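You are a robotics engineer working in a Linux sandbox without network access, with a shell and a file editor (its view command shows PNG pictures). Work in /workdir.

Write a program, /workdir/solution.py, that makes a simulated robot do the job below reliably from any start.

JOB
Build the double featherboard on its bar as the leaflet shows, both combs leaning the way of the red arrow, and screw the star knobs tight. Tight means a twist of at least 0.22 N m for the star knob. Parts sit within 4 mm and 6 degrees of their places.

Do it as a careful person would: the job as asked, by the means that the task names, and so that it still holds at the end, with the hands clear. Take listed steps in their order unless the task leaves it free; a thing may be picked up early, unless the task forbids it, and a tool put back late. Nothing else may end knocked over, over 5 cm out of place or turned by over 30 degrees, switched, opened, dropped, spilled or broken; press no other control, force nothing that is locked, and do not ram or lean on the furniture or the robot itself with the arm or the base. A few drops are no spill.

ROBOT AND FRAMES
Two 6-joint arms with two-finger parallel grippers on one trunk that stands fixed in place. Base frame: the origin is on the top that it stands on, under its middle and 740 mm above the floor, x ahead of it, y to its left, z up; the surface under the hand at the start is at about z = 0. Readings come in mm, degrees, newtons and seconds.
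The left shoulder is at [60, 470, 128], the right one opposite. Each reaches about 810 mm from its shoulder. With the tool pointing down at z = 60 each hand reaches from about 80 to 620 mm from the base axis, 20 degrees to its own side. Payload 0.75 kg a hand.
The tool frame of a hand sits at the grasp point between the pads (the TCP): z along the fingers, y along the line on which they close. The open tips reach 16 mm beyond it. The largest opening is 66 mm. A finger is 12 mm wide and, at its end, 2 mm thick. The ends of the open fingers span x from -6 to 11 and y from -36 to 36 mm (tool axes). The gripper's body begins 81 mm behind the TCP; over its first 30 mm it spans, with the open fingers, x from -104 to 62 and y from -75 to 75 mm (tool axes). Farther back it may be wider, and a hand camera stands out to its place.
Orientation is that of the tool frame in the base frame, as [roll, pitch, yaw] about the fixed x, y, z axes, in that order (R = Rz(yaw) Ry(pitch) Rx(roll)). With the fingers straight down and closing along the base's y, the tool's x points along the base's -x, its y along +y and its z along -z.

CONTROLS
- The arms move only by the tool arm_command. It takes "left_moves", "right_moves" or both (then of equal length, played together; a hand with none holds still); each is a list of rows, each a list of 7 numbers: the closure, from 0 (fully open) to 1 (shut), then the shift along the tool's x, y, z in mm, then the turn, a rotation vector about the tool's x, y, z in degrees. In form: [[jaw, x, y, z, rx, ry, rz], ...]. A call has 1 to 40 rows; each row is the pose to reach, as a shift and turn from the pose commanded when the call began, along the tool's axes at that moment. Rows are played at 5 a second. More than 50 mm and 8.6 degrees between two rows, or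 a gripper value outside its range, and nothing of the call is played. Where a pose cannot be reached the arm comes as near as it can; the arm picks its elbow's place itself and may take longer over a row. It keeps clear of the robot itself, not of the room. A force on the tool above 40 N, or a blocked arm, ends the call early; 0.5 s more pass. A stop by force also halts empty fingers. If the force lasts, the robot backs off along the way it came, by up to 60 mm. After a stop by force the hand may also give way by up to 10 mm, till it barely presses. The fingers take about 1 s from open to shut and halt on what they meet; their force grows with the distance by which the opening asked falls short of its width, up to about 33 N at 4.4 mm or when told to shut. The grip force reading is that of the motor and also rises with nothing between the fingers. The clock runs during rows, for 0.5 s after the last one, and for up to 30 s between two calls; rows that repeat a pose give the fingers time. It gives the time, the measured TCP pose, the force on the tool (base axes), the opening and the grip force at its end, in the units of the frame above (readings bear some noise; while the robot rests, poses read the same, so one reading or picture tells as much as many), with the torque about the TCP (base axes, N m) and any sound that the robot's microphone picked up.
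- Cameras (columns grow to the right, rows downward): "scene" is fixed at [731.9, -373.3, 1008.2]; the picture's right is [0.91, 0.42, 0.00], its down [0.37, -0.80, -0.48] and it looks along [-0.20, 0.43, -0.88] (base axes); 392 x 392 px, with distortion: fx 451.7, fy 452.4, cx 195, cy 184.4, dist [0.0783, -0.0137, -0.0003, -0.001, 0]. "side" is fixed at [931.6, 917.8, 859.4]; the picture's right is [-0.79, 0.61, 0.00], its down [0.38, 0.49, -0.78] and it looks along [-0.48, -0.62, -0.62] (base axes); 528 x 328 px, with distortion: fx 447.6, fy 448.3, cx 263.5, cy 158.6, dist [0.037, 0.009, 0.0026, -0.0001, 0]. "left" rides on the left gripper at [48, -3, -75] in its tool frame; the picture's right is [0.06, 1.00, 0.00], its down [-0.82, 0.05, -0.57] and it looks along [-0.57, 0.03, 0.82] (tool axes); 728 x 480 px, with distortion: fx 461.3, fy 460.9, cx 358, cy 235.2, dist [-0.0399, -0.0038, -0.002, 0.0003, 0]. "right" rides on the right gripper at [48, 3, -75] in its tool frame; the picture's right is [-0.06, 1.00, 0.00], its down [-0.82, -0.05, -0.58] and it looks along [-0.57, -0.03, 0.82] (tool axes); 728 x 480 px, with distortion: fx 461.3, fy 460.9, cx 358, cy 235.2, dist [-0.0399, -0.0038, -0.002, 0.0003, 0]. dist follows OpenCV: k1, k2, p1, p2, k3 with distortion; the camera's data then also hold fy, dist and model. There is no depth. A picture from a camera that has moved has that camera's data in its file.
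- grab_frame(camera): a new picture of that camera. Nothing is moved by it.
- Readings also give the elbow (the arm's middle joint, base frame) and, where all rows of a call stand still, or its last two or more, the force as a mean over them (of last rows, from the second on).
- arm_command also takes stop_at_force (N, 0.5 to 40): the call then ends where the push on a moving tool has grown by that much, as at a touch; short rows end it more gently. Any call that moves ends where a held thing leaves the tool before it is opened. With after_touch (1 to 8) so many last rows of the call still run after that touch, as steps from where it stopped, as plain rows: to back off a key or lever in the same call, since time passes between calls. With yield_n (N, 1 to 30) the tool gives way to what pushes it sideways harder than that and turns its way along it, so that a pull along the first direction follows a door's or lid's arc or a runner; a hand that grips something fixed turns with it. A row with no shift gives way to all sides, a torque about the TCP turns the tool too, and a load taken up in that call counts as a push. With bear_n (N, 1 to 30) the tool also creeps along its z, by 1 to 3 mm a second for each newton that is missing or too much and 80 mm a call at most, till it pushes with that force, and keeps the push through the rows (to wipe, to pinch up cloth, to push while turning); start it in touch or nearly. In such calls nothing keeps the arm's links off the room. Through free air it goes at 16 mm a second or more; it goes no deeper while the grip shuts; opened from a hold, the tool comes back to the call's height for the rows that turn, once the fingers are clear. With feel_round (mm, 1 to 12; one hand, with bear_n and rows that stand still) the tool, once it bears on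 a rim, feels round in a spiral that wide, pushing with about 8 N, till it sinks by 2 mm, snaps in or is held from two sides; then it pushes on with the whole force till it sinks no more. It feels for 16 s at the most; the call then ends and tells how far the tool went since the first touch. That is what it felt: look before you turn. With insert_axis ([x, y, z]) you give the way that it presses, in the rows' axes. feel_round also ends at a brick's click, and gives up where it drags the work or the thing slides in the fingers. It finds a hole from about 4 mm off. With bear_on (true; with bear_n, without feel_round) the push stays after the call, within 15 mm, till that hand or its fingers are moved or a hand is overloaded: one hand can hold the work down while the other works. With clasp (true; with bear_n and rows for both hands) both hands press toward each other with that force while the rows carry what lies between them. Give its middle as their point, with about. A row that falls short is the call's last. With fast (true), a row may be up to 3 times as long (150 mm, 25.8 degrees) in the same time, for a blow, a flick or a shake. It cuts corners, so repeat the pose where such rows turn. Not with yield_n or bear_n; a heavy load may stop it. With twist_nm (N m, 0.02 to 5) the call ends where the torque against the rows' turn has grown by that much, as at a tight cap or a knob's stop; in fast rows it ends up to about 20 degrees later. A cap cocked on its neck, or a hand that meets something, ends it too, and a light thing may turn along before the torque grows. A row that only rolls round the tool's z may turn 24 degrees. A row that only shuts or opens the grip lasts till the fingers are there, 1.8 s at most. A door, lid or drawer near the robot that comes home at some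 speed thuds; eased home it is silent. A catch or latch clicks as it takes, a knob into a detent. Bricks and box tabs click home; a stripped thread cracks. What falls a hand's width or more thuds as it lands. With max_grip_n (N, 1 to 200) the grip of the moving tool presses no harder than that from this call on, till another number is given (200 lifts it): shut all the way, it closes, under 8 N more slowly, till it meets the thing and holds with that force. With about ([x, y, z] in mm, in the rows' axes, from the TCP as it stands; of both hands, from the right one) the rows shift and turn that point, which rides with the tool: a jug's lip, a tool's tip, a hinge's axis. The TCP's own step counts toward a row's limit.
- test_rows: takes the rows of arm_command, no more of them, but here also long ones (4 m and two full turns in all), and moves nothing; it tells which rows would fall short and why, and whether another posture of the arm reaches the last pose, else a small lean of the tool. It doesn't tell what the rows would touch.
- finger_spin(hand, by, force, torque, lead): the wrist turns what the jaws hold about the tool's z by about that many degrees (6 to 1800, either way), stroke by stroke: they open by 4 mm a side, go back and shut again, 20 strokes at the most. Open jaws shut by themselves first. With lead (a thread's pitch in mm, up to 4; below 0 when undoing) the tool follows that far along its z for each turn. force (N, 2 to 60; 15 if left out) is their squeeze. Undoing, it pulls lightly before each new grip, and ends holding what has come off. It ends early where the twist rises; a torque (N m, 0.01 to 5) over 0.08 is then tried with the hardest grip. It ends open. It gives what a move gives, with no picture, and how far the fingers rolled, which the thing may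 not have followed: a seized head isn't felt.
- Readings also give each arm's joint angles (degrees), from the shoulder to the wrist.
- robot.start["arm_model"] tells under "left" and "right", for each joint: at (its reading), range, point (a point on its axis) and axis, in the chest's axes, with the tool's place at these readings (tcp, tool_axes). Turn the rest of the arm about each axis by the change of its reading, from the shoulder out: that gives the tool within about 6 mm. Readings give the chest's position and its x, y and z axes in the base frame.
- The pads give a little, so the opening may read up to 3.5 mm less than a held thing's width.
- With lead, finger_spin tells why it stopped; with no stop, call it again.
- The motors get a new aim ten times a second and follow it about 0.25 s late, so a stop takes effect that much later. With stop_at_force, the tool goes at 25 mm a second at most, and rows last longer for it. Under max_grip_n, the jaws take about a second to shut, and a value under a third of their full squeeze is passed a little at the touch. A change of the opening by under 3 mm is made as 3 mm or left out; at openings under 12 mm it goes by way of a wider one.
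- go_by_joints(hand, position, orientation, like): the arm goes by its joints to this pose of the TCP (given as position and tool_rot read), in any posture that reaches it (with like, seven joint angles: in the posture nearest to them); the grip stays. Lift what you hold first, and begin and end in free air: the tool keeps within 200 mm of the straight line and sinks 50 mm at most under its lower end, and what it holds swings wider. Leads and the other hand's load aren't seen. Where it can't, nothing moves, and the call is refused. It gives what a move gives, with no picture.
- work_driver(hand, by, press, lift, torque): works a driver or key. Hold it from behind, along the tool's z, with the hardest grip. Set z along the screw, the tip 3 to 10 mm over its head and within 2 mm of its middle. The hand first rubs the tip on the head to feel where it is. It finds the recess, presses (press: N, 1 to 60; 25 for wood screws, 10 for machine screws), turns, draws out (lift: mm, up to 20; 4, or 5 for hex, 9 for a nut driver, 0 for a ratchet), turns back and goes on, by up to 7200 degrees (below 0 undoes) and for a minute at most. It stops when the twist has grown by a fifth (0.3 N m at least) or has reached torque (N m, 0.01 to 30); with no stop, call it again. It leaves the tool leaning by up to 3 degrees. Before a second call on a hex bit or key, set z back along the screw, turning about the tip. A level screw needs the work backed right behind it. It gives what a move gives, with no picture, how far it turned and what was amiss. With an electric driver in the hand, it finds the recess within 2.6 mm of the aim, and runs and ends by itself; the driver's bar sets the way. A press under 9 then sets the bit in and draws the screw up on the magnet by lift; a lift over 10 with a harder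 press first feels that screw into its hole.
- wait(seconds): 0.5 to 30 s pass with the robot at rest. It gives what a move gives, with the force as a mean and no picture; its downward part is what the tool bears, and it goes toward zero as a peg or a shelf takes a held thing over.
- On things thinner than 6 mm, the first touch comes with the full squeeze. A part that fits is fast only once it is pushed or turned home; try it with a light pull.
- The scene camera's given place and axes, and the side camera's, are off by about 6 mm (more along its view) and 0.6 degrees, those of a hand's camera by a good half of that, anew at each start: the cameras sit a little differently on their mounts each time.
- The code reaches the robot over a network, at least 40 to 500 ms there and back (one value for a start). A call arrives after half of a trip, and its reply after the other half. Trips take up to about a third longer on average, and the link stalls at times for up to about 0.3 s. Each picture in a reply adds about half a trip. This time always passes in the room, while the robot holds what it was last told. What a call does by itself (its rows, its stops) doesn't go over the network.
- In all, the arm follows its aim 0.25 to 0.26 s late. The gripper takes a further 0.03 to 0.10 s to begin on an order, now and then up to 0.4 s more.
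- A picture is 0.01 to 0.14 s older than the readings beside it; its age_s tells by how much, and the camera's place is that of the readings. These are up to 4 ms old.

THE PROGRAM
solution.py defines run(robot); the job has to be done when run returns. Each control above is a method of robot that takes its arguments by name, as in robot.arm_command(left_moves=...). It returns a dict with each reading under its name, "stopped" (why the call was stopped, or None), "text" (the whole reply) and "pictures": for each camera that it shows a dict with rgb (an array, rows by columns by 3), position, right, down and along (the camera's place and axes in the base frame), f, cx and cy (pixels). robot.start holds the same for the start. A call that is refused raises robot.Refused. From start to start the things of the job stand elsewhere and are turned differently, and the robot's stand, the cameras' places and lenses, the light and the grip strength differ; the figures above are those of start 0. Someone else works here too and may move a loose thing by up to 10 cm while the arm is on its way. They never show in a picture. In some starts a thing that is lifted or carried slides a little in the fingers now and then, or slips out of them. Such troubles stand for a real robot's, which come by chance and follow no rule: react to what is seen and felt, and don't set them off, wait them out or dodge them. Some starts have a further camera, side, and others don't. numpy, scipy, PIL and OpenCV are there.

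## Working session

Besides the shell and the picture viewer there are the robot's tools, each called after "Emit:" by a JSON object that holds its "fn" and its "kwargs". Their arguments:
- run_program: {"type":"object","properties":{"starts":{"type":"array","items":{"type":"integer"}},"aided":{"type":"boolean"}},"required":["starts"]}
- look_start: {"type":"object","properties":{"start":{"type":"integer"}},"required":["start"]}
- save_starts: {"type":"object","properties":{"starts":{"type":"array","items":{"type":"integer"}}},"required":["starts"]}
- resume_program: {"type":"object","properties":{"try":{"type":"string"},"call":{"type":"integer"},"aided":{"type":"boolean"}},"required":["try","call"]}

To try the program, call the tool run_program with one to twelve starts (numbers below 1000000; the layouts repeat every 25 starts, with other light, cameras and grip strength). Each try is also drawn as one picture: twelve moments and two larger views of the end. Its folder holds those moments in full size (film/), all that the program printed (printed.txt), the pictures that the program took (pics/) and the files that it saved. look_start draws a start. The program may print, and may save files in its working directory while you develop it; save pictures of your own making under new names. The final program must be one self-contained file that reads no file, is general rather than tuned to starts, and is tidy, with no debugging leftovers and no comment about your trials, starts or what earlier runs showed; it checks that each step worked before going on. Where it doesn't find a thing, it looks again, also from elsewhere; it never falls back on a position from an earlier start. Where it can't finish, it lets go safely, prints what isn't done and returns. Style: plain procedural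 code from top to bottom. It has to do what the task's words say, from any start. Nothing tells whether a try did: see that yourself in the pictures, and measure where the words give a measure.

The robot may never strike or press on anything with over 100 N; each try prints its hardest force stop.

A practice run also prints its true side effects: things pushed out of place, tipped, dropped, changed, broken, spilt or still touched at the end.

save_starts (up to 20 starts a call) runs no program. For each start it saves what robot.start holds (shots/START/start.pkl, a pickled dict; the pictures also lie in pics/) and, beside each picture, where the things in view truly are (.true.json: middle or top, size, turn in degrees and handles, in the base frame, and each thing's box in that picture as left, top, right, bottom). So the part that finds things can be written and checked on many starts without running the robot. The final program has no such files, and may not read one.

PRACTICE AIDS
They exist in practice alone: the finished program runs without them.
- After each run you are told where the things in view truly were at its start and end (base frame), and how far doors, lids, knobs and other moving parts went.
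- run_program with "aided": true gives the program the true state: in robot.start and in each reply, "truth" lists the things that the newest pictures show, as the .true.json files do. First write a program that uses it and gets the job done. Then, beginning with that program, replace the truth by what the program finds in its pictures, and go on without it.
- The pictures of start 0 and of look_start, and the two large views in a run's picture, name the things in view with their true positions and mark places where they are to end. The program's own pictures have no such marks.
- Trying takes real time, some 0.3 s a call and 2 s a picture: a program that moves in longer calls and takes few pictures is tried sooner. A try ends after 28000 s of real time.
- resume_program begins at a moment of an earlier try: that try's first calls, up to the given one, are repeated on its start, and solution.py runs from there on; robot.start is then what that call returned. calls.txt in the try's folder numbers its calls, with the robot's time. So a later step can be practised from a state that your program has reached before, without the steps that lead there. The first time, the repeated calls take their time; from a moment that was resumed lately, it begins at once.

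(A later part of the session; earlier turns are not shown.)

Emit:
{"fn": "run_program", "kwargs": {"starts": [3,4,5,6,7,8,9,10,11,12,13,14], "aided": true}}

```text
start 3: the program crashed; ended at 34 s after 16 calls; force stops 0; side effects: none; picture: runs/022_start3/film.png
truly, at the start (base frame, mm): ash featherboard middle [450.0, -261.0, 18.0], turned -75.0 degrees; ash featherboard middle [415.0, 318.0, 18.0], turned -163.0 degrees; walnut spacer middle [527.0, -138.0, 18.0], turned -71.0 degrees; thick brass washer middle [580.0, -215.0, 21.0], turned 90.0 degrees; walnut spacer middle [575.0, 230.0, 18.0], turned 90.0 degrees; thick brass washer middle [580.0, 305.0, 21.0], turned 90.0 degrees; star knob middle [562.0, -295.0, 20.0], turned -68.0 degrees; star knob middle [635.0, 154.0, 20.0], turned 166.0 degrees; featherboard leaflet middle [201.0, 60.0, 133.0], turned 94.0 degrees; mitre slot bar middle [505.0, 45.0, 49.0], turned 90.0 degrees; featherboard kit board middle [550.0, 45.0, 12.0], turned 90.0 degrees
truly, at the end (base frame, mm): ash featherboard middle [450.0, -261.0, 18.0], turned -75.0 degrees; ash featherboard middle [415.0, 318.0, 18.0], turned -163.0 degrees; walnut spacer middle [527.0, -138.0, 18.0], turned -71.0 degrees; thick brass washer middle [580.0, -215.0, 21.0], turned 90.0 degrees; walnut spacer middle [575.0, 230.0, 18.0], turned 90.0 degrees; thick brass washer middle [580.0, 305.0, 21.0], turned 90.0 degrees; star knob middle [562.0, -295.0, 20.0], turned -68.0 degrees; star knob middle [635.0, 154.0, 20.0], turned 166.0 degrees; mitre slot bar middle [505.0, 45.0, 49.0], turned 90.0 degrees; featherboard kit board middle [550.0, 45.0, 12.0], turned 90.0 degrees; featherboard leaflet middle [201.0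, 60.0, 133.0], turned 94.0 degrees
Traceback (most recent call last):
  File "solution.py", line 280, in run
    p=get(n,h); p[2]=20
  File "solution.py", line 276, in <lambda>
    get=lambda n,h:np.array(min([t['centre'] for t in truth if t['name'].endswith(n)],key=lambda c:np.linalg.norm(c-ARM[h]['shoulder'])))
                            ~~~^^^^^^^^^^^^^^^^^^^^^^^^^^^^^^^^^^^^^^^^^^^^^^^^^^^^^^^^^^^^^^^^^^^^^^^^^^^^^^^^^^^^^^^^^^^^^^^^^^^^^^^^^
ValueError: min() iterable argument is empty

start 4: the program crashed; ended at 33 s after 16 calls; force stops 0; side effects: none; picture: runs/022_start4/film.png
truly, at the start (base frame, mm): ash featherboard middle [372.0, -214.0, 18.0], turned 82.0 degrees; ash featherboard middle [361.0, 390.0, 18.0], turned 43.0 degrees; walnut spacer middle [510.0, -121.0, 18.0], turned -103.0 degrees; thick brass washer middle [530.0, -165.0, 21.0], turned 90.0 degrees; walnut spacer middle [484.0, 307.0, 18.0], turned -9.0 degrees; thick brass washer middle [530.0, 355.0, 21.0], turned 90.0 degrees; star knob middle [458.0, -251.0, 20.0], turned 65.0 degrees; star knob middle [601.0, 163.0, 20.0], turned -142.0 degrees; featherboard leaflet middle [189.0, 87.0, 133.0], turned 85.0 degrees; mitre slot bar middle [455.0, 95.0, 49.0], turned 90.0 degrees; featherboard kit board middle [500.0, 95.0, 12.0], turned 90.0 degrees
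truly, at the end (base frame, mm): ash featherboard middle [372.0, -214.0, 18.0], turned 82.0 degrees; ash featherboard middle [361.0, 390.0, 18.0], turned 43.0 degrees; walnut spacer middle [510.0, -121.0, 18.0], turned -103.0 degrees; thick brass washer middle [530.0, -165.0, 21.0], turned 90.0 degrees; walnut spacer middle [484.0, 307.0, 18.0], turned -9.0 degrees; thick brass washer middle [530.0, 355.0, 21.0], turned 90.0 degrees; star knob middle [458.0, -251.0, 20.0], turned 65.0 degrees; star knob middle [601.0, 163.0, 20.0], turned -142.0 degrees; featherboard kit board middle [500.0, 95.0, 12.0], turned 90.0 degrees; mitre slot bar middle [455.0, 95.0, 49.0], turned 90.0 degrees; featherboard leaflet middle [189.0, 87.0, 133.0], turned 85.0 degrees
Traceback (most recent call last):
  File "solution.py", line 280, in run
    p=get(n,h); p[2]=20
  File "solution.py", line 276, in <lambda>
    get=lambda n,h:np.array(min([t['centre'] for t in truth if t['name'].endswith(n)],key=lambda c:np.linalg.norm(c-ARM[h]['shoulder'])))
                            ~~~^^^^^^^^^^^^^^^^^^^^^^^^^^^^^^^^^^^^^^^^^^^^^^^^^^^^^^^^^^^^^^^^^^^^^^^^^^^^^^^^^^^^^^^^^^^^^^^^^^^^^^^^^
ValueError: min() iterable argument is empty

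start 5: the program crashed; ended at 26 s after 13 calls; force stops 0; side effects: none; picture: runs/022_start5/film.png
truly, at the start (base frame, mm): ash featherboard middle [428.0, -242.0, 18.0], turned 15.0 degrees; ash featherboard middle [426.0, 271.0, 18.0], turned -53.0 degrees; walnut spacer middle [536.0, -140.0, 18.0], turned -41.0 degrees; thick brass washer middle [580.0, -215.0, 21.0], turned 90.0 degrees; walnut spacer middle [528.0, 267.0, 18.0], turned 149.0 degrees; thick brass washer middle [580.0, 305.0, 21.0], turned 90.0 degrees; star knob middle [608.0, -286.0, 20.0], turned 82.0 degrees; star knob middle [651.0, -24.0, 20.0], turned -13.0 degrees; featherboard leaflet middle [227.0, 154.0, 133.0], turned 96.0 degrees; mitre slot bar middle [505.0, 45.0, 49.0], turned 90.0 degrees; featherboard kit board middle [550.0, 45.0, 12.0], turned 90.0 degrees
truly, at the end (base frame, mm): ash featherboard middle [428.0, -242.0, 18.0], turned 15.0 degrees; ash featherboard middle [426.0, 271.0, 18.0], turned -53.0 degrees; walnut spacer middle [536.0, -140.0, 18.0], turned -41.0 degrees; thick brass washer middle [580.0, -215.0, 21.0], turned 90.0 degrees; walnut spacer middle [528.0, 267.0, 18.0], turned 149.0 degrees; thick brass washer middle [580.0, 305.0, 21.0], turned 90.0 degrees; star knob middle [608.0, -286.0, 20.0], turned 82.0 degrees; star knob middle [651.0, -24.0, 20.0], turned -13.0 degrees; featherboard leaflet middle [227.0, 154.0, 133.0], turned 96.0 degrees; mitre slot bar middle [505.0, 45.0, 49.0], turned 90.0 degrees; featherboard kit board middle [550.0, 45.0, 12.0], turned 90.0 degrees
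Traceback (most recent call last):
  File "solution.py", line 280, in run
    p=get(n,h); p[2]=20
  File "solution.py", line 276, in <lambda>
    get=lambda n,h:np.array(min([t['centre'] for t in truth if t['name'].endswith(n)],key=lambda c:np.linalg.norm(c-ARM[h]['shoulder'])))
                            ~~~^^^^^^^^^^^^^^^^^^^^^^^^^^^^^^^^^^^^^^^^^^^^^^^^^^^^^^^^^^^^^^^^^^^^^^^^^^^^^^^^^^^^^^^^^^^^^^^^^^^^^^^^^
ValueError: min() iterable argument is empty

start 6: the program crashed; ended at 35 s after 16 calls; force stops 0; side effects: none; picture: runs/022_start6/film.png
truly, at the start (base frame, mm): ash featherboard middle [420.0, -302.0, 18.0], turned -60.0 degrees; ash featherboard middle [369.0, 291.0, 18.0], turned -73.0 degrees; walnut spacer middle [558.0, -313.0, 18.0], turned -18.0 degrees; thick brass washer middle [530.0, -265.0, 21.0], turned 90.0 degrees; walnut spacer middle [483.0, 292.0, 18.0], turned 99.0 degrees; thick brass washer middle [530.0, 255.0, 21.0], turned 90.0 degrees; star knob middle [638.0, -289.0, 20.0], turned -38.0 degrees; star knob middle [557.0, 152.0, 20.0], turned -21.0 degrees; mitre slot bar middle [455.0, -5.0, 49.0], turned 90.0 degrees; featherboard leaflet middle [186.0, -99.0, 133.0], turned 95.0 degrees; featherboard kit board middle [500.0, -5.0, 12.0], turned 90.0 degrees
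truly, at the end (base frame, mm): ash featherboard middle [420.0, -302.0, 18.0], turned -60.0 degrees; ash featherboard middle [369.0, 291.0, 18.0], turned -73.0 degrees; walnut spacer middle [558.0, -313.0, 18.0], turned -18.0 degrees; thick brass washer middle [530.0, -265.0, 21.0], turned 90.0 degrees; walnut spacer middle [483.0, 292.0, 18.0], turned 99.0 degrees; thick brass washer middle [530.0, 255.0, 21.0], turned 90.0 degrees; star knob middle [638.0, -289.0, 20.0], turned -38.0 degrees; star knob middle [557.0, 152.0, 20.0], turned -21.0 degrees; mitre slot bar middle [455.0, -5.0, 49.0], turned 90.0 degrees; featherboard kit board middle [500.0, -5.0, 12.0], turned 90.0 degrees; featherboard leaflet middle [186.0, -99.0, 133.0], turned 95.0 degrees
Traceback (most recent call last):
  File "solution.py", line 280, in run
    p=get(n,h); p[2]=20
  File "solution.py", line 276, in <lambda>
    get=lambda n,h:np.array(min([t['centre'] for t in truth if t['name'].endswith(n)],key=lambda c:np.linalg.norm(c-ARM[h]['shoulder'])))
                            ~~~^^^^^^^^^^^^^^^^^^^^^^^^^^^^^^^^^^^^^^^^^^^^^^^^^^^^^^^^^^^^^^^^^^^^^^^^^^^^^^^^^^^^^^^^^^^^^^^^^^^^^^^^^
ValueError: min() iterable argument is empty

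start 7: the program crashed; ended at 40 s after 16 calls; force stops 0; side effects: none; picture: runs/022_start7/film.png
truly, at the start (base frame, mm): ash featherboard middle [438.0, -255.0, 18.0], turned -14.0 degrees; ash featherboard middle [476.0, 359.0, 18.0], turned 7.0 degrees; walnut spacer middle [441.0, -145.0, 18.0], turned -31.0 degrees; thick brass washer middle [580.0, -215.0, 21.0], turned 90.0 degrees; walnut spacer middle [599.0, 258.0, 18.0], turned -91.0 degrees; thick brass washer middle [580.0, 305.0, 21.0], turned 90.0 degrees; star knob middle [651.0, 50.0, 20.0], turned 166.0 degrees; star knob middle [622.0, 351.0, 20.0], turned 173.0 degrees; featherboard leaflet middle [210.0, -15.0, 133.0], turned 100.0 degrees; mitre slot bar middle [505.0, 45.0, 49.0], turned 90.0 degrees; featherboard kit board middle [550.0, 45.0, 12.0], turned 90.0 degrees
truly, at the end (base frame, mm): ash featherboard middle [438.0, -255.0, 18.0], turned -14.0 degrees; ash featherboard middle [476.0, 359.0, 18.0], turned 7.0 degrees; walnut spacer middle [441.0, -145.0, 18.0], turned -31.0 degrees; thick brass washer middle [580.0, -215.0, 21.0], turned 90.0 degrees; walnut spacer middle [599.0, 258.0, 18.0], turned -91.0 degrees; thick brass washer middle [580.0, 305.0, 21.0], turned 90.0 degrees; star knob middle [651.0, 50.0, 20.0], turned 166.0 degrees; star knob middle [622.0, 351.0, 20.0], turned 173.0 degrees; mitre slot bar middle [505.0, 45.0, 49.0], turned 90.0 degrees; featherboard kit board middle [550.0, 45.0, 12.0], turned 90.0 degrees
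Traceback (most recent call last):
  File "solution.py", line 280, in run
    p=get(n,h); p[2]=20
  File "solution.py", line 276, in <lambda>
    get=lambda n,h:np.array(min([t['centre'] for t in truth if t['name'].endswith(n)],key=lambda c:np.linalg.norm(c-ARM[h]['shoulder'])))
                            ~~~^^^^^^^^^^^^^^^^^^^^^^^^^^^^^^^^^^^^^^^^^^^^^^^^^^^^^^^^^^^^^^^^^^^^^^^^^^^^^^^^^^^^^^^^^^^^^^^^^^^^^^^^^
ValueError: min() iterable argument is empty

start 8: the program crashed; ended at 28 s after 13 calls; force stops 0; side effects: none; picture: runs/022_start8/film.png
truly, at the start (base frame, mm): ash featherboard middle [440.0, -138.0, 18.0], turned -82.0 degrees; ash featherboard middle [433.0, 337.0, 18.0], turned -177.0 degrees; walnut spacer middle [567.0, -272.0, 18.0], turned 83.0 degrees; thick brass washer middle [580.0, -215.0, 21.0], turned 90.0 degrees; walnut spacer middle [436.0, 231.0, 18.0], turned 26.0 degrees; thick brass washer middle [580.0, 305.0, 21.0], turned 90.0 degrees; star knob middle [703.0, -229.0, 20.0], turned 167.0 degrees; star knob middle [713.0, 94.0, 20.0], turned -14.0 degrees; featherboard leaflet middle [248.0, -19.0, 133.0], turned 85.0 degrees; mitre slot bar middle [505.0, 45.0, 49.0], turned 90.0 degrees; featherboard kit board middle [550.0, 45.0, 12.0], turned 90.0 degrees
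truly, at the end (base frame, mm): ash featherboard middle [440.0, -138.0, 18.0], turned -82.0 degrees; ash featherboard middle [433.0, 337.0, 18.0], turned -177.0 degrees; walnut spacer middle [567.0, -272.0, 18.0], turned 83.0 degrees; thick brass washer middle [580.0, -215.0, 21.0], turned 90.0 degrees; walnut spacer middle [436.0, 231.0, 18.0], turned 26.0 degrees; thick brass washer middle [580.0, 305.0, 21.0], turned 90.0 degrees; star knob middle [703.0, -229.0, 20.0], turned 167.0 degrees; star knob middle [713.0, 94.0, 20.0], turned -14.0 degrees; mitre slot bar middle [505.0, 45.0, 49.0], turned 90.0 degrees; featherboard kit board middle [550.0, 45.0, 12.0], turned 90.0 degrees; featherboard leaflet middle [248.0, -19.0, 133.0], turned 85.0 degrees
Traceback (most recent call last):
  File "solution.py", line 280, in run
    p=get(n,h); p[2]=20
  File "solution.py", line 276, in <lambda>
    get=lambda n,h:np.array(min([t['centre'] for t in truth if t['name'].endswith(n)],key=lambda c:np.linalg.norm(c-ARM[h]['shoulder'])))
                            ~~~^^^^^^^^^^^^^^^^^^^^^^^^^^^^^^^^^^^^^^^^^^^^^^^^^^^^^^^^^^^^^^^^^^^^^^^^^^^^^^^^^^^^^^^^^^^^^^^^^^^^^^^^^
ValueError: min() iterable argument is empty

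start 9: the program crashed; ended at 33 s after 16 calls; force stops 0; side effects: none; picture: runs/022_start9/film.png
truly, at the start (base frame, mm): ash featherboard middle [425.0, -183.0, 18.0], turned 80.0 degrees; ash featherboard middle [443.0, 272.0, 18.0], turned -48.0 degrees; walnut spacer middle [513.0, -265.0, 18.0], turned 81.0 degrees; thick brass washer middle [580.0, -215.0, 21.0], turned 90.0 degrees; walnut spacer middle [560.0, 347.0, 18.0], turned -4.0 degrees; thick brass washer middle [580.0, 305.0, 21.0], turned 90.0 degrees; star knob middle [670.0, 163.0, 20.0], turned 116.0 degrees; star knob middle [636.0, -7.0, 20.0], turned 156.0 degrees; featherboard leaflet middle [216.0, -22.0, 133.0], turned 85.0 degrees; mitre slot bar middle [505.0, 45.0, 49.0], turned 90.0 degrees; featherboard kit board middle [550.0, 45.0, 12.0], turned 90.0 degrees
truly, at the end (base frame, mm): ash featherboard middle [425.0, -183.0, 18.0], turned 80.0 degrees; ash featherboard middle [443.0, 272.0, 18.0], turned -48.0 degrees; walnut spacer middle [513.0, -265.0, 18.0], turned 81.0 degrees; thick brass washer middle [580.0, -215.0, 21.0], turned 90.0 degrees; walnut spacer middle [560.0, 347.0, 18.0], turned -4.0 degrees; thick brass washer middle [580.0, 305.0, 21.0], turned 90.0 degrees; star knob middle [670.0, 163.0, 20.0], turned 116.0 degrees; star knob middle [636.0, -7.0, 20.0], turned 156.0 degrees; featherboard kit board middle [550.0, 45.0, 12.0], turned 90.0 degrees; mitre slot bar middle [505.0, 45.0, 49.0], turned 90.0 degrees; featherboard leaflet middle [216.0, -22.0, 133.0], turned 85.0 degrees
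Traceback (most recent call last):
  File "solution.py", line 280, in run
    p=get(n,h); p[2]=20
  File "solution.py", line 276, in <lambda>
    get=lambda n,h:np.array(min([t['centre'] for t in truth if t['name'].endswith(n)],key=lambda c:np.linalg.norm(c-ARM[h]['shoulder'])))
                            ~~~^^^^^^^^^^^^^^^^^^^^^^^^^^^^^^^^^^^^^^^^^^^^^^^^^^^^^^^^^^^^^^^^^^^^^^^^^^^^^^^^^^^^^^^^^^^^^^^^^^^^^^^^^
ValueError: min() iterable argument is empty

start 10: the program crashed; ended at 29 s after 13 calls; force stops 0; side effects: none; picture: runs/022_start10/film.png
truly, at the start (base frame, mm): ash featherboard middle [409.0, -226.0, 18.0], turned -69.0 degrees; ash featherboard middle [467.0, 232.0, 18.0], turned 92.0 degrees; walnut spacer middle [535.0, -265.0, 18.0], turned -102.0 degrees; thick brass washer middle [580.0, -215.0, 21.0], turned 90.0 degrees; walnut spacer middle [531.0, 285.0, 18.0], turned -73.0 degrees; thick brass washer middle [580.0, 305.0, 21.0], turned 90.0 degrees; star knob middle [671.0, 8.0, 20.0], turned 129.0 degrees; star knob middle [677.0, -60.0, 20.0], turned 56.0 degrees; featherboard leaflet middle [217.0, 113.0, 133.0], turned 77.0 degrees; mitre slot bar middle [505.0, 45.0, 49.0], turned 90.0 degrees; featherboard kit board middle [550.0, 45.0, 12.0], turned 90.0 degrees
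truly, at the end (base frame, mm): ash featherboard middle [409.0, -226.0, 18.0], turned -69.0 degrees; ash featherboard middle [467.0, 232.0, 18.0], turned 92.0 degrees; walnut spacer middle [535.0, -265.0, 18.0], turned -102.0 degrees; thick brass washer middle [580.0, -215.0, 21.0], turned 90.0 degrees; walnut spacer middle [531.0, 285.0, 18.0], turned -73.0 degrees; thick brass washer middle [580.0, 305.0, 21.0], turned 90.0 degrees; star knob middle [671.0, 8.0, 20.0], turned 129.0 degrees; star knob middle [677.0, -60.0, 20.0], turned 56.0 degrees; mitre slot bar middle [505.0, 45.0, 49.0], turned 90.0 degrees; featherboard leaflet middle [217.0, 113.0, 133.0], turned 77.0 degrees; featherboard kit board middle [550.0, 45.0, 12.0], turned 90.0 degrees
Traceback (most recent call last):
  File "solution.py", line 280, in run
    p=get(n,h); p[2]=20
  File "solution.py", line 276, in <lambda>
    get=lambda n,h:np.array(min([t['centre'] for t in truth if t['name'].endswith(n)],key=lambda c:np.linalg.norm(c-ARM[h]['shoulder'])))
                            ~~~^^^^^^^^^^^^^^^^^^^^^^^^^^^^^^^^^^^^^^^^^^^^^^^^^^^^^^^^^^^^^^^^^^^^^^^^^^^^^^^^^^^^^^^^^^^^^^^^^^^^^^^^^
ValueError: min() iterable argument is empty

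start 11: the program crashed; ended at 38 s after 16 calls; force stops 0; side effects: none; picture: runs/022_start11/film.png
truly, at the start (base frame, mm): ash featherboard middle [463.0, -241.0, 18.0], turned 71.0 degrees; ash featherboard middle [437.0, 328.0, 18.0], turned -151.0 degrees; walnut spacer middle [602.0, -276.0, 18.0], turned -52.0 degrees; thick brass washer middle [580.0, -215.0, 21.0], turned 90.0 degrees; walnut spacer middle [580.0, 256.0, 18.0], turned 50.0 degrees; thick brass washer middle [580.0, 305.0, 21.0], turned 90.0 degrees; star knob middle [705.0, 139.0, 20.0], turned -39.0 degrees; star knob middle [681.0, 307.0, 20.0], turned -98.0 degrees; featherboard leaflet middle [214.0, 4.0, 133.0], turned 85.0 degrees; mitre slot bar middle [505.0, 45.0, 49.0], turned 90.0 degrees; featherboard kit board middle [550.0, 45.0, 12.0], turned 90.0 degrees
truly, at the end (base frame, mm): ash featherboard middle [463.0, -241.0, 18.0], turned 71.0 degrees; ash featherboard middle [437.0, 328.0, 18.0], turned -151.0 degrees; walnut spacer middle [602.0, -276.0, 18.0], turned -52.0 degrees; thick brass washer middle [580.0, -215.0, 21.0], turned 90.0 degrees; walnut spacer middle [580.0, 256.0, 18.0], turned 50.0 degrees; thick brass washer middle [580.0, 305.0, 21.0], turned 90.0 degrees; star knob middle [705.0, 139.0, 20.0], turned -39.0 degrees; star knob middle [681.0, 307.0, 20.0], turned -98.0 degrees; featherboard kit board middle [550.0, 45.0, 12.0], turned 90.0 degrees; mitre slot bar middle [505.0, 45.0, 49.0], turned 90.0 degrees
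Traceback (most recent call last):
  File "solution.py", line 280, in run
    p=get(n,h); p[2]=20
  File "solution.py", line 276, in <lambda>
    get=lambda n,h:np.array(min([t['centre'] for t in truth if t['name'].endswith(n)],key=lambda c:np.linalg.norm(c-ARM[h]['shoulder'])))
                            ~~~^^^^^^^^^^^^^^^^^^^^^^^^^^^^^^^^^^^^^^^^^^^^^^^^^^^^^^^^^^^^^^^^^^^^^^^^^^^^^^^^^^^^^^^^^^^^^^^^^^^^^^^^^
ValueError: min() iterable argument is empty

start 12: the program crashed; ended at 39 s after 17 calls; force stops 0; side effects: none; picture: runs/022_start12/film.png
truly, at the start (base frame, mm): ash featherboard middle [367.0, -188.0, 18.0], turned -94.0 degrees; ash featherboard middle [388.0, 363.0, 18.0], turned -57.0 degrees; walnut spacer middle [460.0, -134.0, 18.0], turned 63.0 degrees; thick brass washer middle [530.0, -165.0, 21.0], turned 90.0 degrees; walnut spacer middle [480.0, 341.0, 18.0], turned 10.0 degrees; thick brass washer middle [530.0, 355.0, 21.0], turned 90.0 degrees; star knob middle [666.0, 78.0, 20.0], turned -108.0 degrees; star knob middle [626.0, 384.0, 20.0], turned 24.0 degrees; featherboard leaflet middle [179.0, 77.0, 133.0], turned 96.0 degrees; mitre slot bar middle [455.0, 95.0, 49.0], turned 90.0 degrees; featherboard kit board middle [500.0, 95.0, 12.0], turned 90.0 degrees
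truly, at the end (base frame, mm): ash featherboard middle [367.0, -188.0, 18.0], turned -94.0 degrees; ash featherboard middle [388.0, 363.0, 18.0], turned -57.0 degrees; walnut spacer middle [460.0, -134.0, 18.0], turned 63.0 degrees; thick brass washer middle [530.0, -165.0, 21.0], turned 90.0 degrees; walnut spacer middle [480.0, 341.0, 18.0], turned 10.0 degrees; thick brass washer middle [530.0, 355.0, 21.0], turned 90.0 degrees; star knob middle [666.0, 78.0, 20.0], turned -108.0 degrees; star knob middle [626.0, 384.0, 20.0], turned 24.0 degrees; featherboard kit board middle [500.0, 95.0, 12.0], turned 90.0 degrees; mitre slot bar middle [455.0, 95.0, 49.0], turned 90.0 degrees
Traceback (most recent call last):
  File "solution.py", line 280, in run
    p=get(n,h); p[2]=20
  File "solution.py", line 276, in <lambda>
    get=lambda n,h:np.array(min([t['centre'] for t in truth if t['name'].endswith(n)],key=lambda c:np.linalg.norm(c-ARM[h]['shoulder'])))
                            ~~~^^^^^^^^^^^^^^^^^^^^^^^^^^^^^^^^^^^^^^^^^^^^^^^^^^^^^^^^^^^^^^^^^^^^^^^^^^^^^^^^^^^^^^^^^^^^^^^^^^^^^^^^^
ValueError: min() iterable argument is empty

start 13: the program crashed; ended at 37 s after 17 calls; force stops 0; side effects: none; picture: runs/022_start13/film.png
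truly, at the start (base frame, mm): ash featherboard middle [397.0, -167.0, 18.0], turned -168.0 degrees; ash featherboard middle [381.0, 371.0, 18.0], turned -169.0 degrees; walnut spacer middle [515.0, -90.0, 18.0], turned 90.0 degrees; thick brass washer middle [530.0, -165.0, 21.0], turned 90.0 degrees; walnut spacer middle [536.0, 314.0, 18.0], turned 173.0 degrees; thick brass washer middle [530.0, 355.0, 21.0], turned 90.0 degrees; star knob middle [581.0, -6.0, 20.0], turned -14.0 degrees; star knob middle [591.0, 57.0, 20.0], turned 21.0 degrees; featherboard leaflet middle [166.0, 111.0, 133.0], turned 91.0 degrees; mitre slot bar middle [455.0, 95.0, 49.0], turned 90.0 degrees; featherboard kit board middle [500.0, 95.0, 12.0], turned 90.0 degrees
truly, at the end (base frame, mm): ash featherboard middle [397.0, -167.0, 18.0], turned -168.0 degrees; ash featherboard middle [381.0, 371.0, 18.0], turned -169.0 degrees; walnut spacer middle [515.0, -90.0, 18.0], turned 90.0 degrees; thick brass washer middle [530.0, -165.0, 21.0], turned 90.0 degrees; walnut spacer middle [536.0, 314.0, 18.0], turned 173.0 degrees; thick brass washer middle [530.0, 355.0, 21.0], turned 90.0 degrees; star knob middle [581.0, -6.0, 20.0], turned -14.0 degrees; star knob middle [591.0, 57.0, 20.0], turned 21.0 degrees; mitre slot bar middle [455.0, 95.0, 49.0], turned 90.0 degrees; featherboard kit board middle [500.0, 95.0, 12.0], turned 90.0 degrees; featherboard leaflet middle [166.0, 111.0, 133.0], turned 91.0 degrees
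Traceback (most recent call last):
  File "solution.py", line 280, in run
    p=get(n,h); p[2]=20
  File "solution.py", line 276, in <lambda>
    get=lambda n,h:np.array(min([t['centre'] for t in truth if t['name'].endswith(n)],key=lambda c:np.linalg.norm(c-ARM[h]['shoulder'])))
                            ~~~^^^^^^^^^^^^^^^^^^^^^^^^^^^^^^^^^^^^^^^^^^^^^^^^^^^^^^^^^^^^^^^^^^^^^^^^^^^^^^^^^^^^^^^^^^^^^^^^^^^^^^^^^
ValueError: min() iterable argument is empty

start 14: the program crashed; ended at 26 s after 13 calls; force stops 0; side effects: none; picture: runs/022_start14/film.png
truly, at the start (base frame, mm): ash featherboard middle [436.0, -158.0, 18.0], turned 159.0 degrees; ash featherboard middle [471.0, 264.0, 18.0], turned -120.0 degrees; walnut spacer middle [542.0, -172.0, 18.0], turned 0.0 degrees; thick brass washer middle [580.0, -215.0, 21.0], turned 90.0 degrees; walnut spacer middle [575.0, 230.0, 18.0], turned 90.0 degrees; thick brass washer middle [580.0, 305.0, 21.0], turned 90.0 degrees; star knob middle [677.0, -204.0, 20.0], turned 7.0 degrees; star knob middle [677.0, -32.0, 20.0], turned 0.0 degrees; featherboard leaflet middle [239.0, 140.0, 133.0], turned 86.0 degrees; mitre slot bar middle [505.0, 45.0, 49.0], turned 90.0 degrees; featherboard kit board middle [550.0, 45.0, 12.0], turned 90.0 degrees
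truly, at the end (base frame, mm): ash featherboard middle [436.0, -158.0, 18.0], turned 159.0 degrees; ash featherboard middle [471.0, 264.0, 18.0], turned -120.0 degrees; walnut spacer middle [542.0, -172.0, 18.0], turned 0.0 degrees; thick brass washer middle [580.0, -215.0, 21.0], turned 90.0 degrees; walnut spacer middle [575.0, 230.0, 18.0], turned 90.0 degrees; thick brass washer middle [580.0, 305.0, 21.0], turned 90.0 degrees; star knob middle [677.0, -204.0, 20.0], turned 7.0 degrees; star knob middle [677.0, -32.0, 20.0], turned 0.0 degrees; featherboard leaflet middle [239.0, 140.0, 133.0], turned 86.0 degrees; mitre slot bar middle [505.0, 45.0, 49.0], turned 90.0 degrees; featherboard kit board middle [550.0, 45.0, 12.0], turned 90.0 degrees
Traceback (most recent call last):
  File "solution.py", line 280, in run
    p=get(n,h); p[2]=20
  File "solution.py", line 276, in <lambda>
    get=lambda n,h:np.array(min([t['centre'] for t in truth if t['name'].endswith(n)],key=lambda c:np.linalg.norm(c-ARM[h]['shoulder'])))
                            ~~~^^^^^^^^^^^^^^^^^^^^^^^^^^^^^^^^^^^^^^^^^^^^^^^^^^^^^^^^^^^^^^^^^^^^^^^^^^^^^^^^^^^^^^^^^^^^^^^^^^^^^^^^^
ValueError: min() iterable argument is empty
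```

```bash
cd /workdir; python3 - <<'E'
s=open('src/x_data.py').read()
s=s.replace("    get=lambda","    kit=[t for t in truth if 'kit' in t['name']][0]; truth=truth+[dict(name='x bar',centre=[kit['centre'][0]-45,kit['centre'][1],20])]\n    get=lambda")
s=s.replace("if t['name'].endswith(n)]","if t['name'].endswith(n)] or [kit['centre']]")
open('src/x_data.py','w').write(s)
E
python3 tools/mkx.py src/x_data.py; rm -rf runs/022_*
```

```text
(no output)
```

Emit:
{"fn": "run_program", "kwargs": {"starts": [3], "aided": true}}

```text
start 3: the program crashed; ended at 5 s after 4 calls; force stops 0; side effects: none; picture: runs/023_start3/film.png
truly, at the start (base frame, mm): ash featherboard middle [450.0, -261.0, 18.0], turned -75.0 degrees; ash featherboard middle [415.0, 318.0, 18.0], turned -163.0 degrees; walnut spacer middle [527.0, -138.0, 18.0], turned -71.0 degrees; thick brass washer middle [580.0, -215.0, 21.0], turned 90.0 degrees; walnut spacer middle [575.0, 230.0, 18.0], turned 90.0 degrees; thick brass washer middle [580.0, 305.0, 21.0], turned 90.0 degrees; star knob middle [562.0, -295.0, 20.0], turned -68.0 degrees; star knob middle [635.0, 154.0, 20.0], turned 166.0 degrees; featherboard leaflet middle [201.0, 60.0, 133.0], turned 94.0 degrees; mitre slot bar middle [505.0, 45.0, 49.0], turned 90.0 degrees; featherboard kit board middle [550.0, 45.0, 12.0], turned 90.0 degrees
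truly, at the end (base frame, mm): ash featherboard middle [450.0, -261.0, 18.0], turned -75.0 degrees; ash featherboard middle [415.0, 318.0, 18.0], turned -163.0 degrees; walnut spacer middle [527.0, -138.0, 18.0], turned -71.0 degrees; thick brass washer middle [580.0, -215.0, 21.0], turned 90.0 degrees; walnut spacer middle [575.0, 230.0, 18.0], turned 90.0 degrees; thick brass washer middle [580.0, 305.0, 21.0], turned 90.0 degrees; star knob middle [562.0, -295.0, 20.0], turned -68.0 degrees; star knob middle [635.0, 154.0, 20.0], turned 166.0 degrees
Traceback (most recent call last):
  File "solution.py", line 276, in run
    kit=[t for t in truth if 'kit' in t['name']][0]; truth=truth+[dict(name='x bar',centre=[kit['centre'][0]-45,kit['centre'][1],20])]
        ~~~~~~~~~~~~~~~~~~~~~~~~~~~~~~~~~~~~~~~~^^^
IndexError: list index out of range
```

```bash
cd /workdir; ls; ls src tools runs | head -80
```

```text
pics
runs
shots
solution.py
src
start0
tools
view
runs:
002_start1
004_start0
005_start0
005_start1
005_start2
006_start1
007_start1
007_start2
008_start1
008_start2
008_start3
009_start1
009_start2
010_start1
011_start1
012_start0
013_start0
014_start0
015_start0
016_start0
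017_start1
018_start1
019_start0
020_start1
021_start0
023_start3

src:
a_kin.py
b_move.py
x_data.py
x_e1.py
x_e10.py
x_e2.py
x_e3.py
x_e4.py
x_e5.py
x_e6.py
x_e7.py
x_e8.py
x_e9.py
x_ident.py
x_ident2.py

tools:
a1.py
a2.py
a3.py
a4.py
a5.py
a6.py
cam.py
fit0.py
lib0.py
mkx.py
mont.py
plot.py
```

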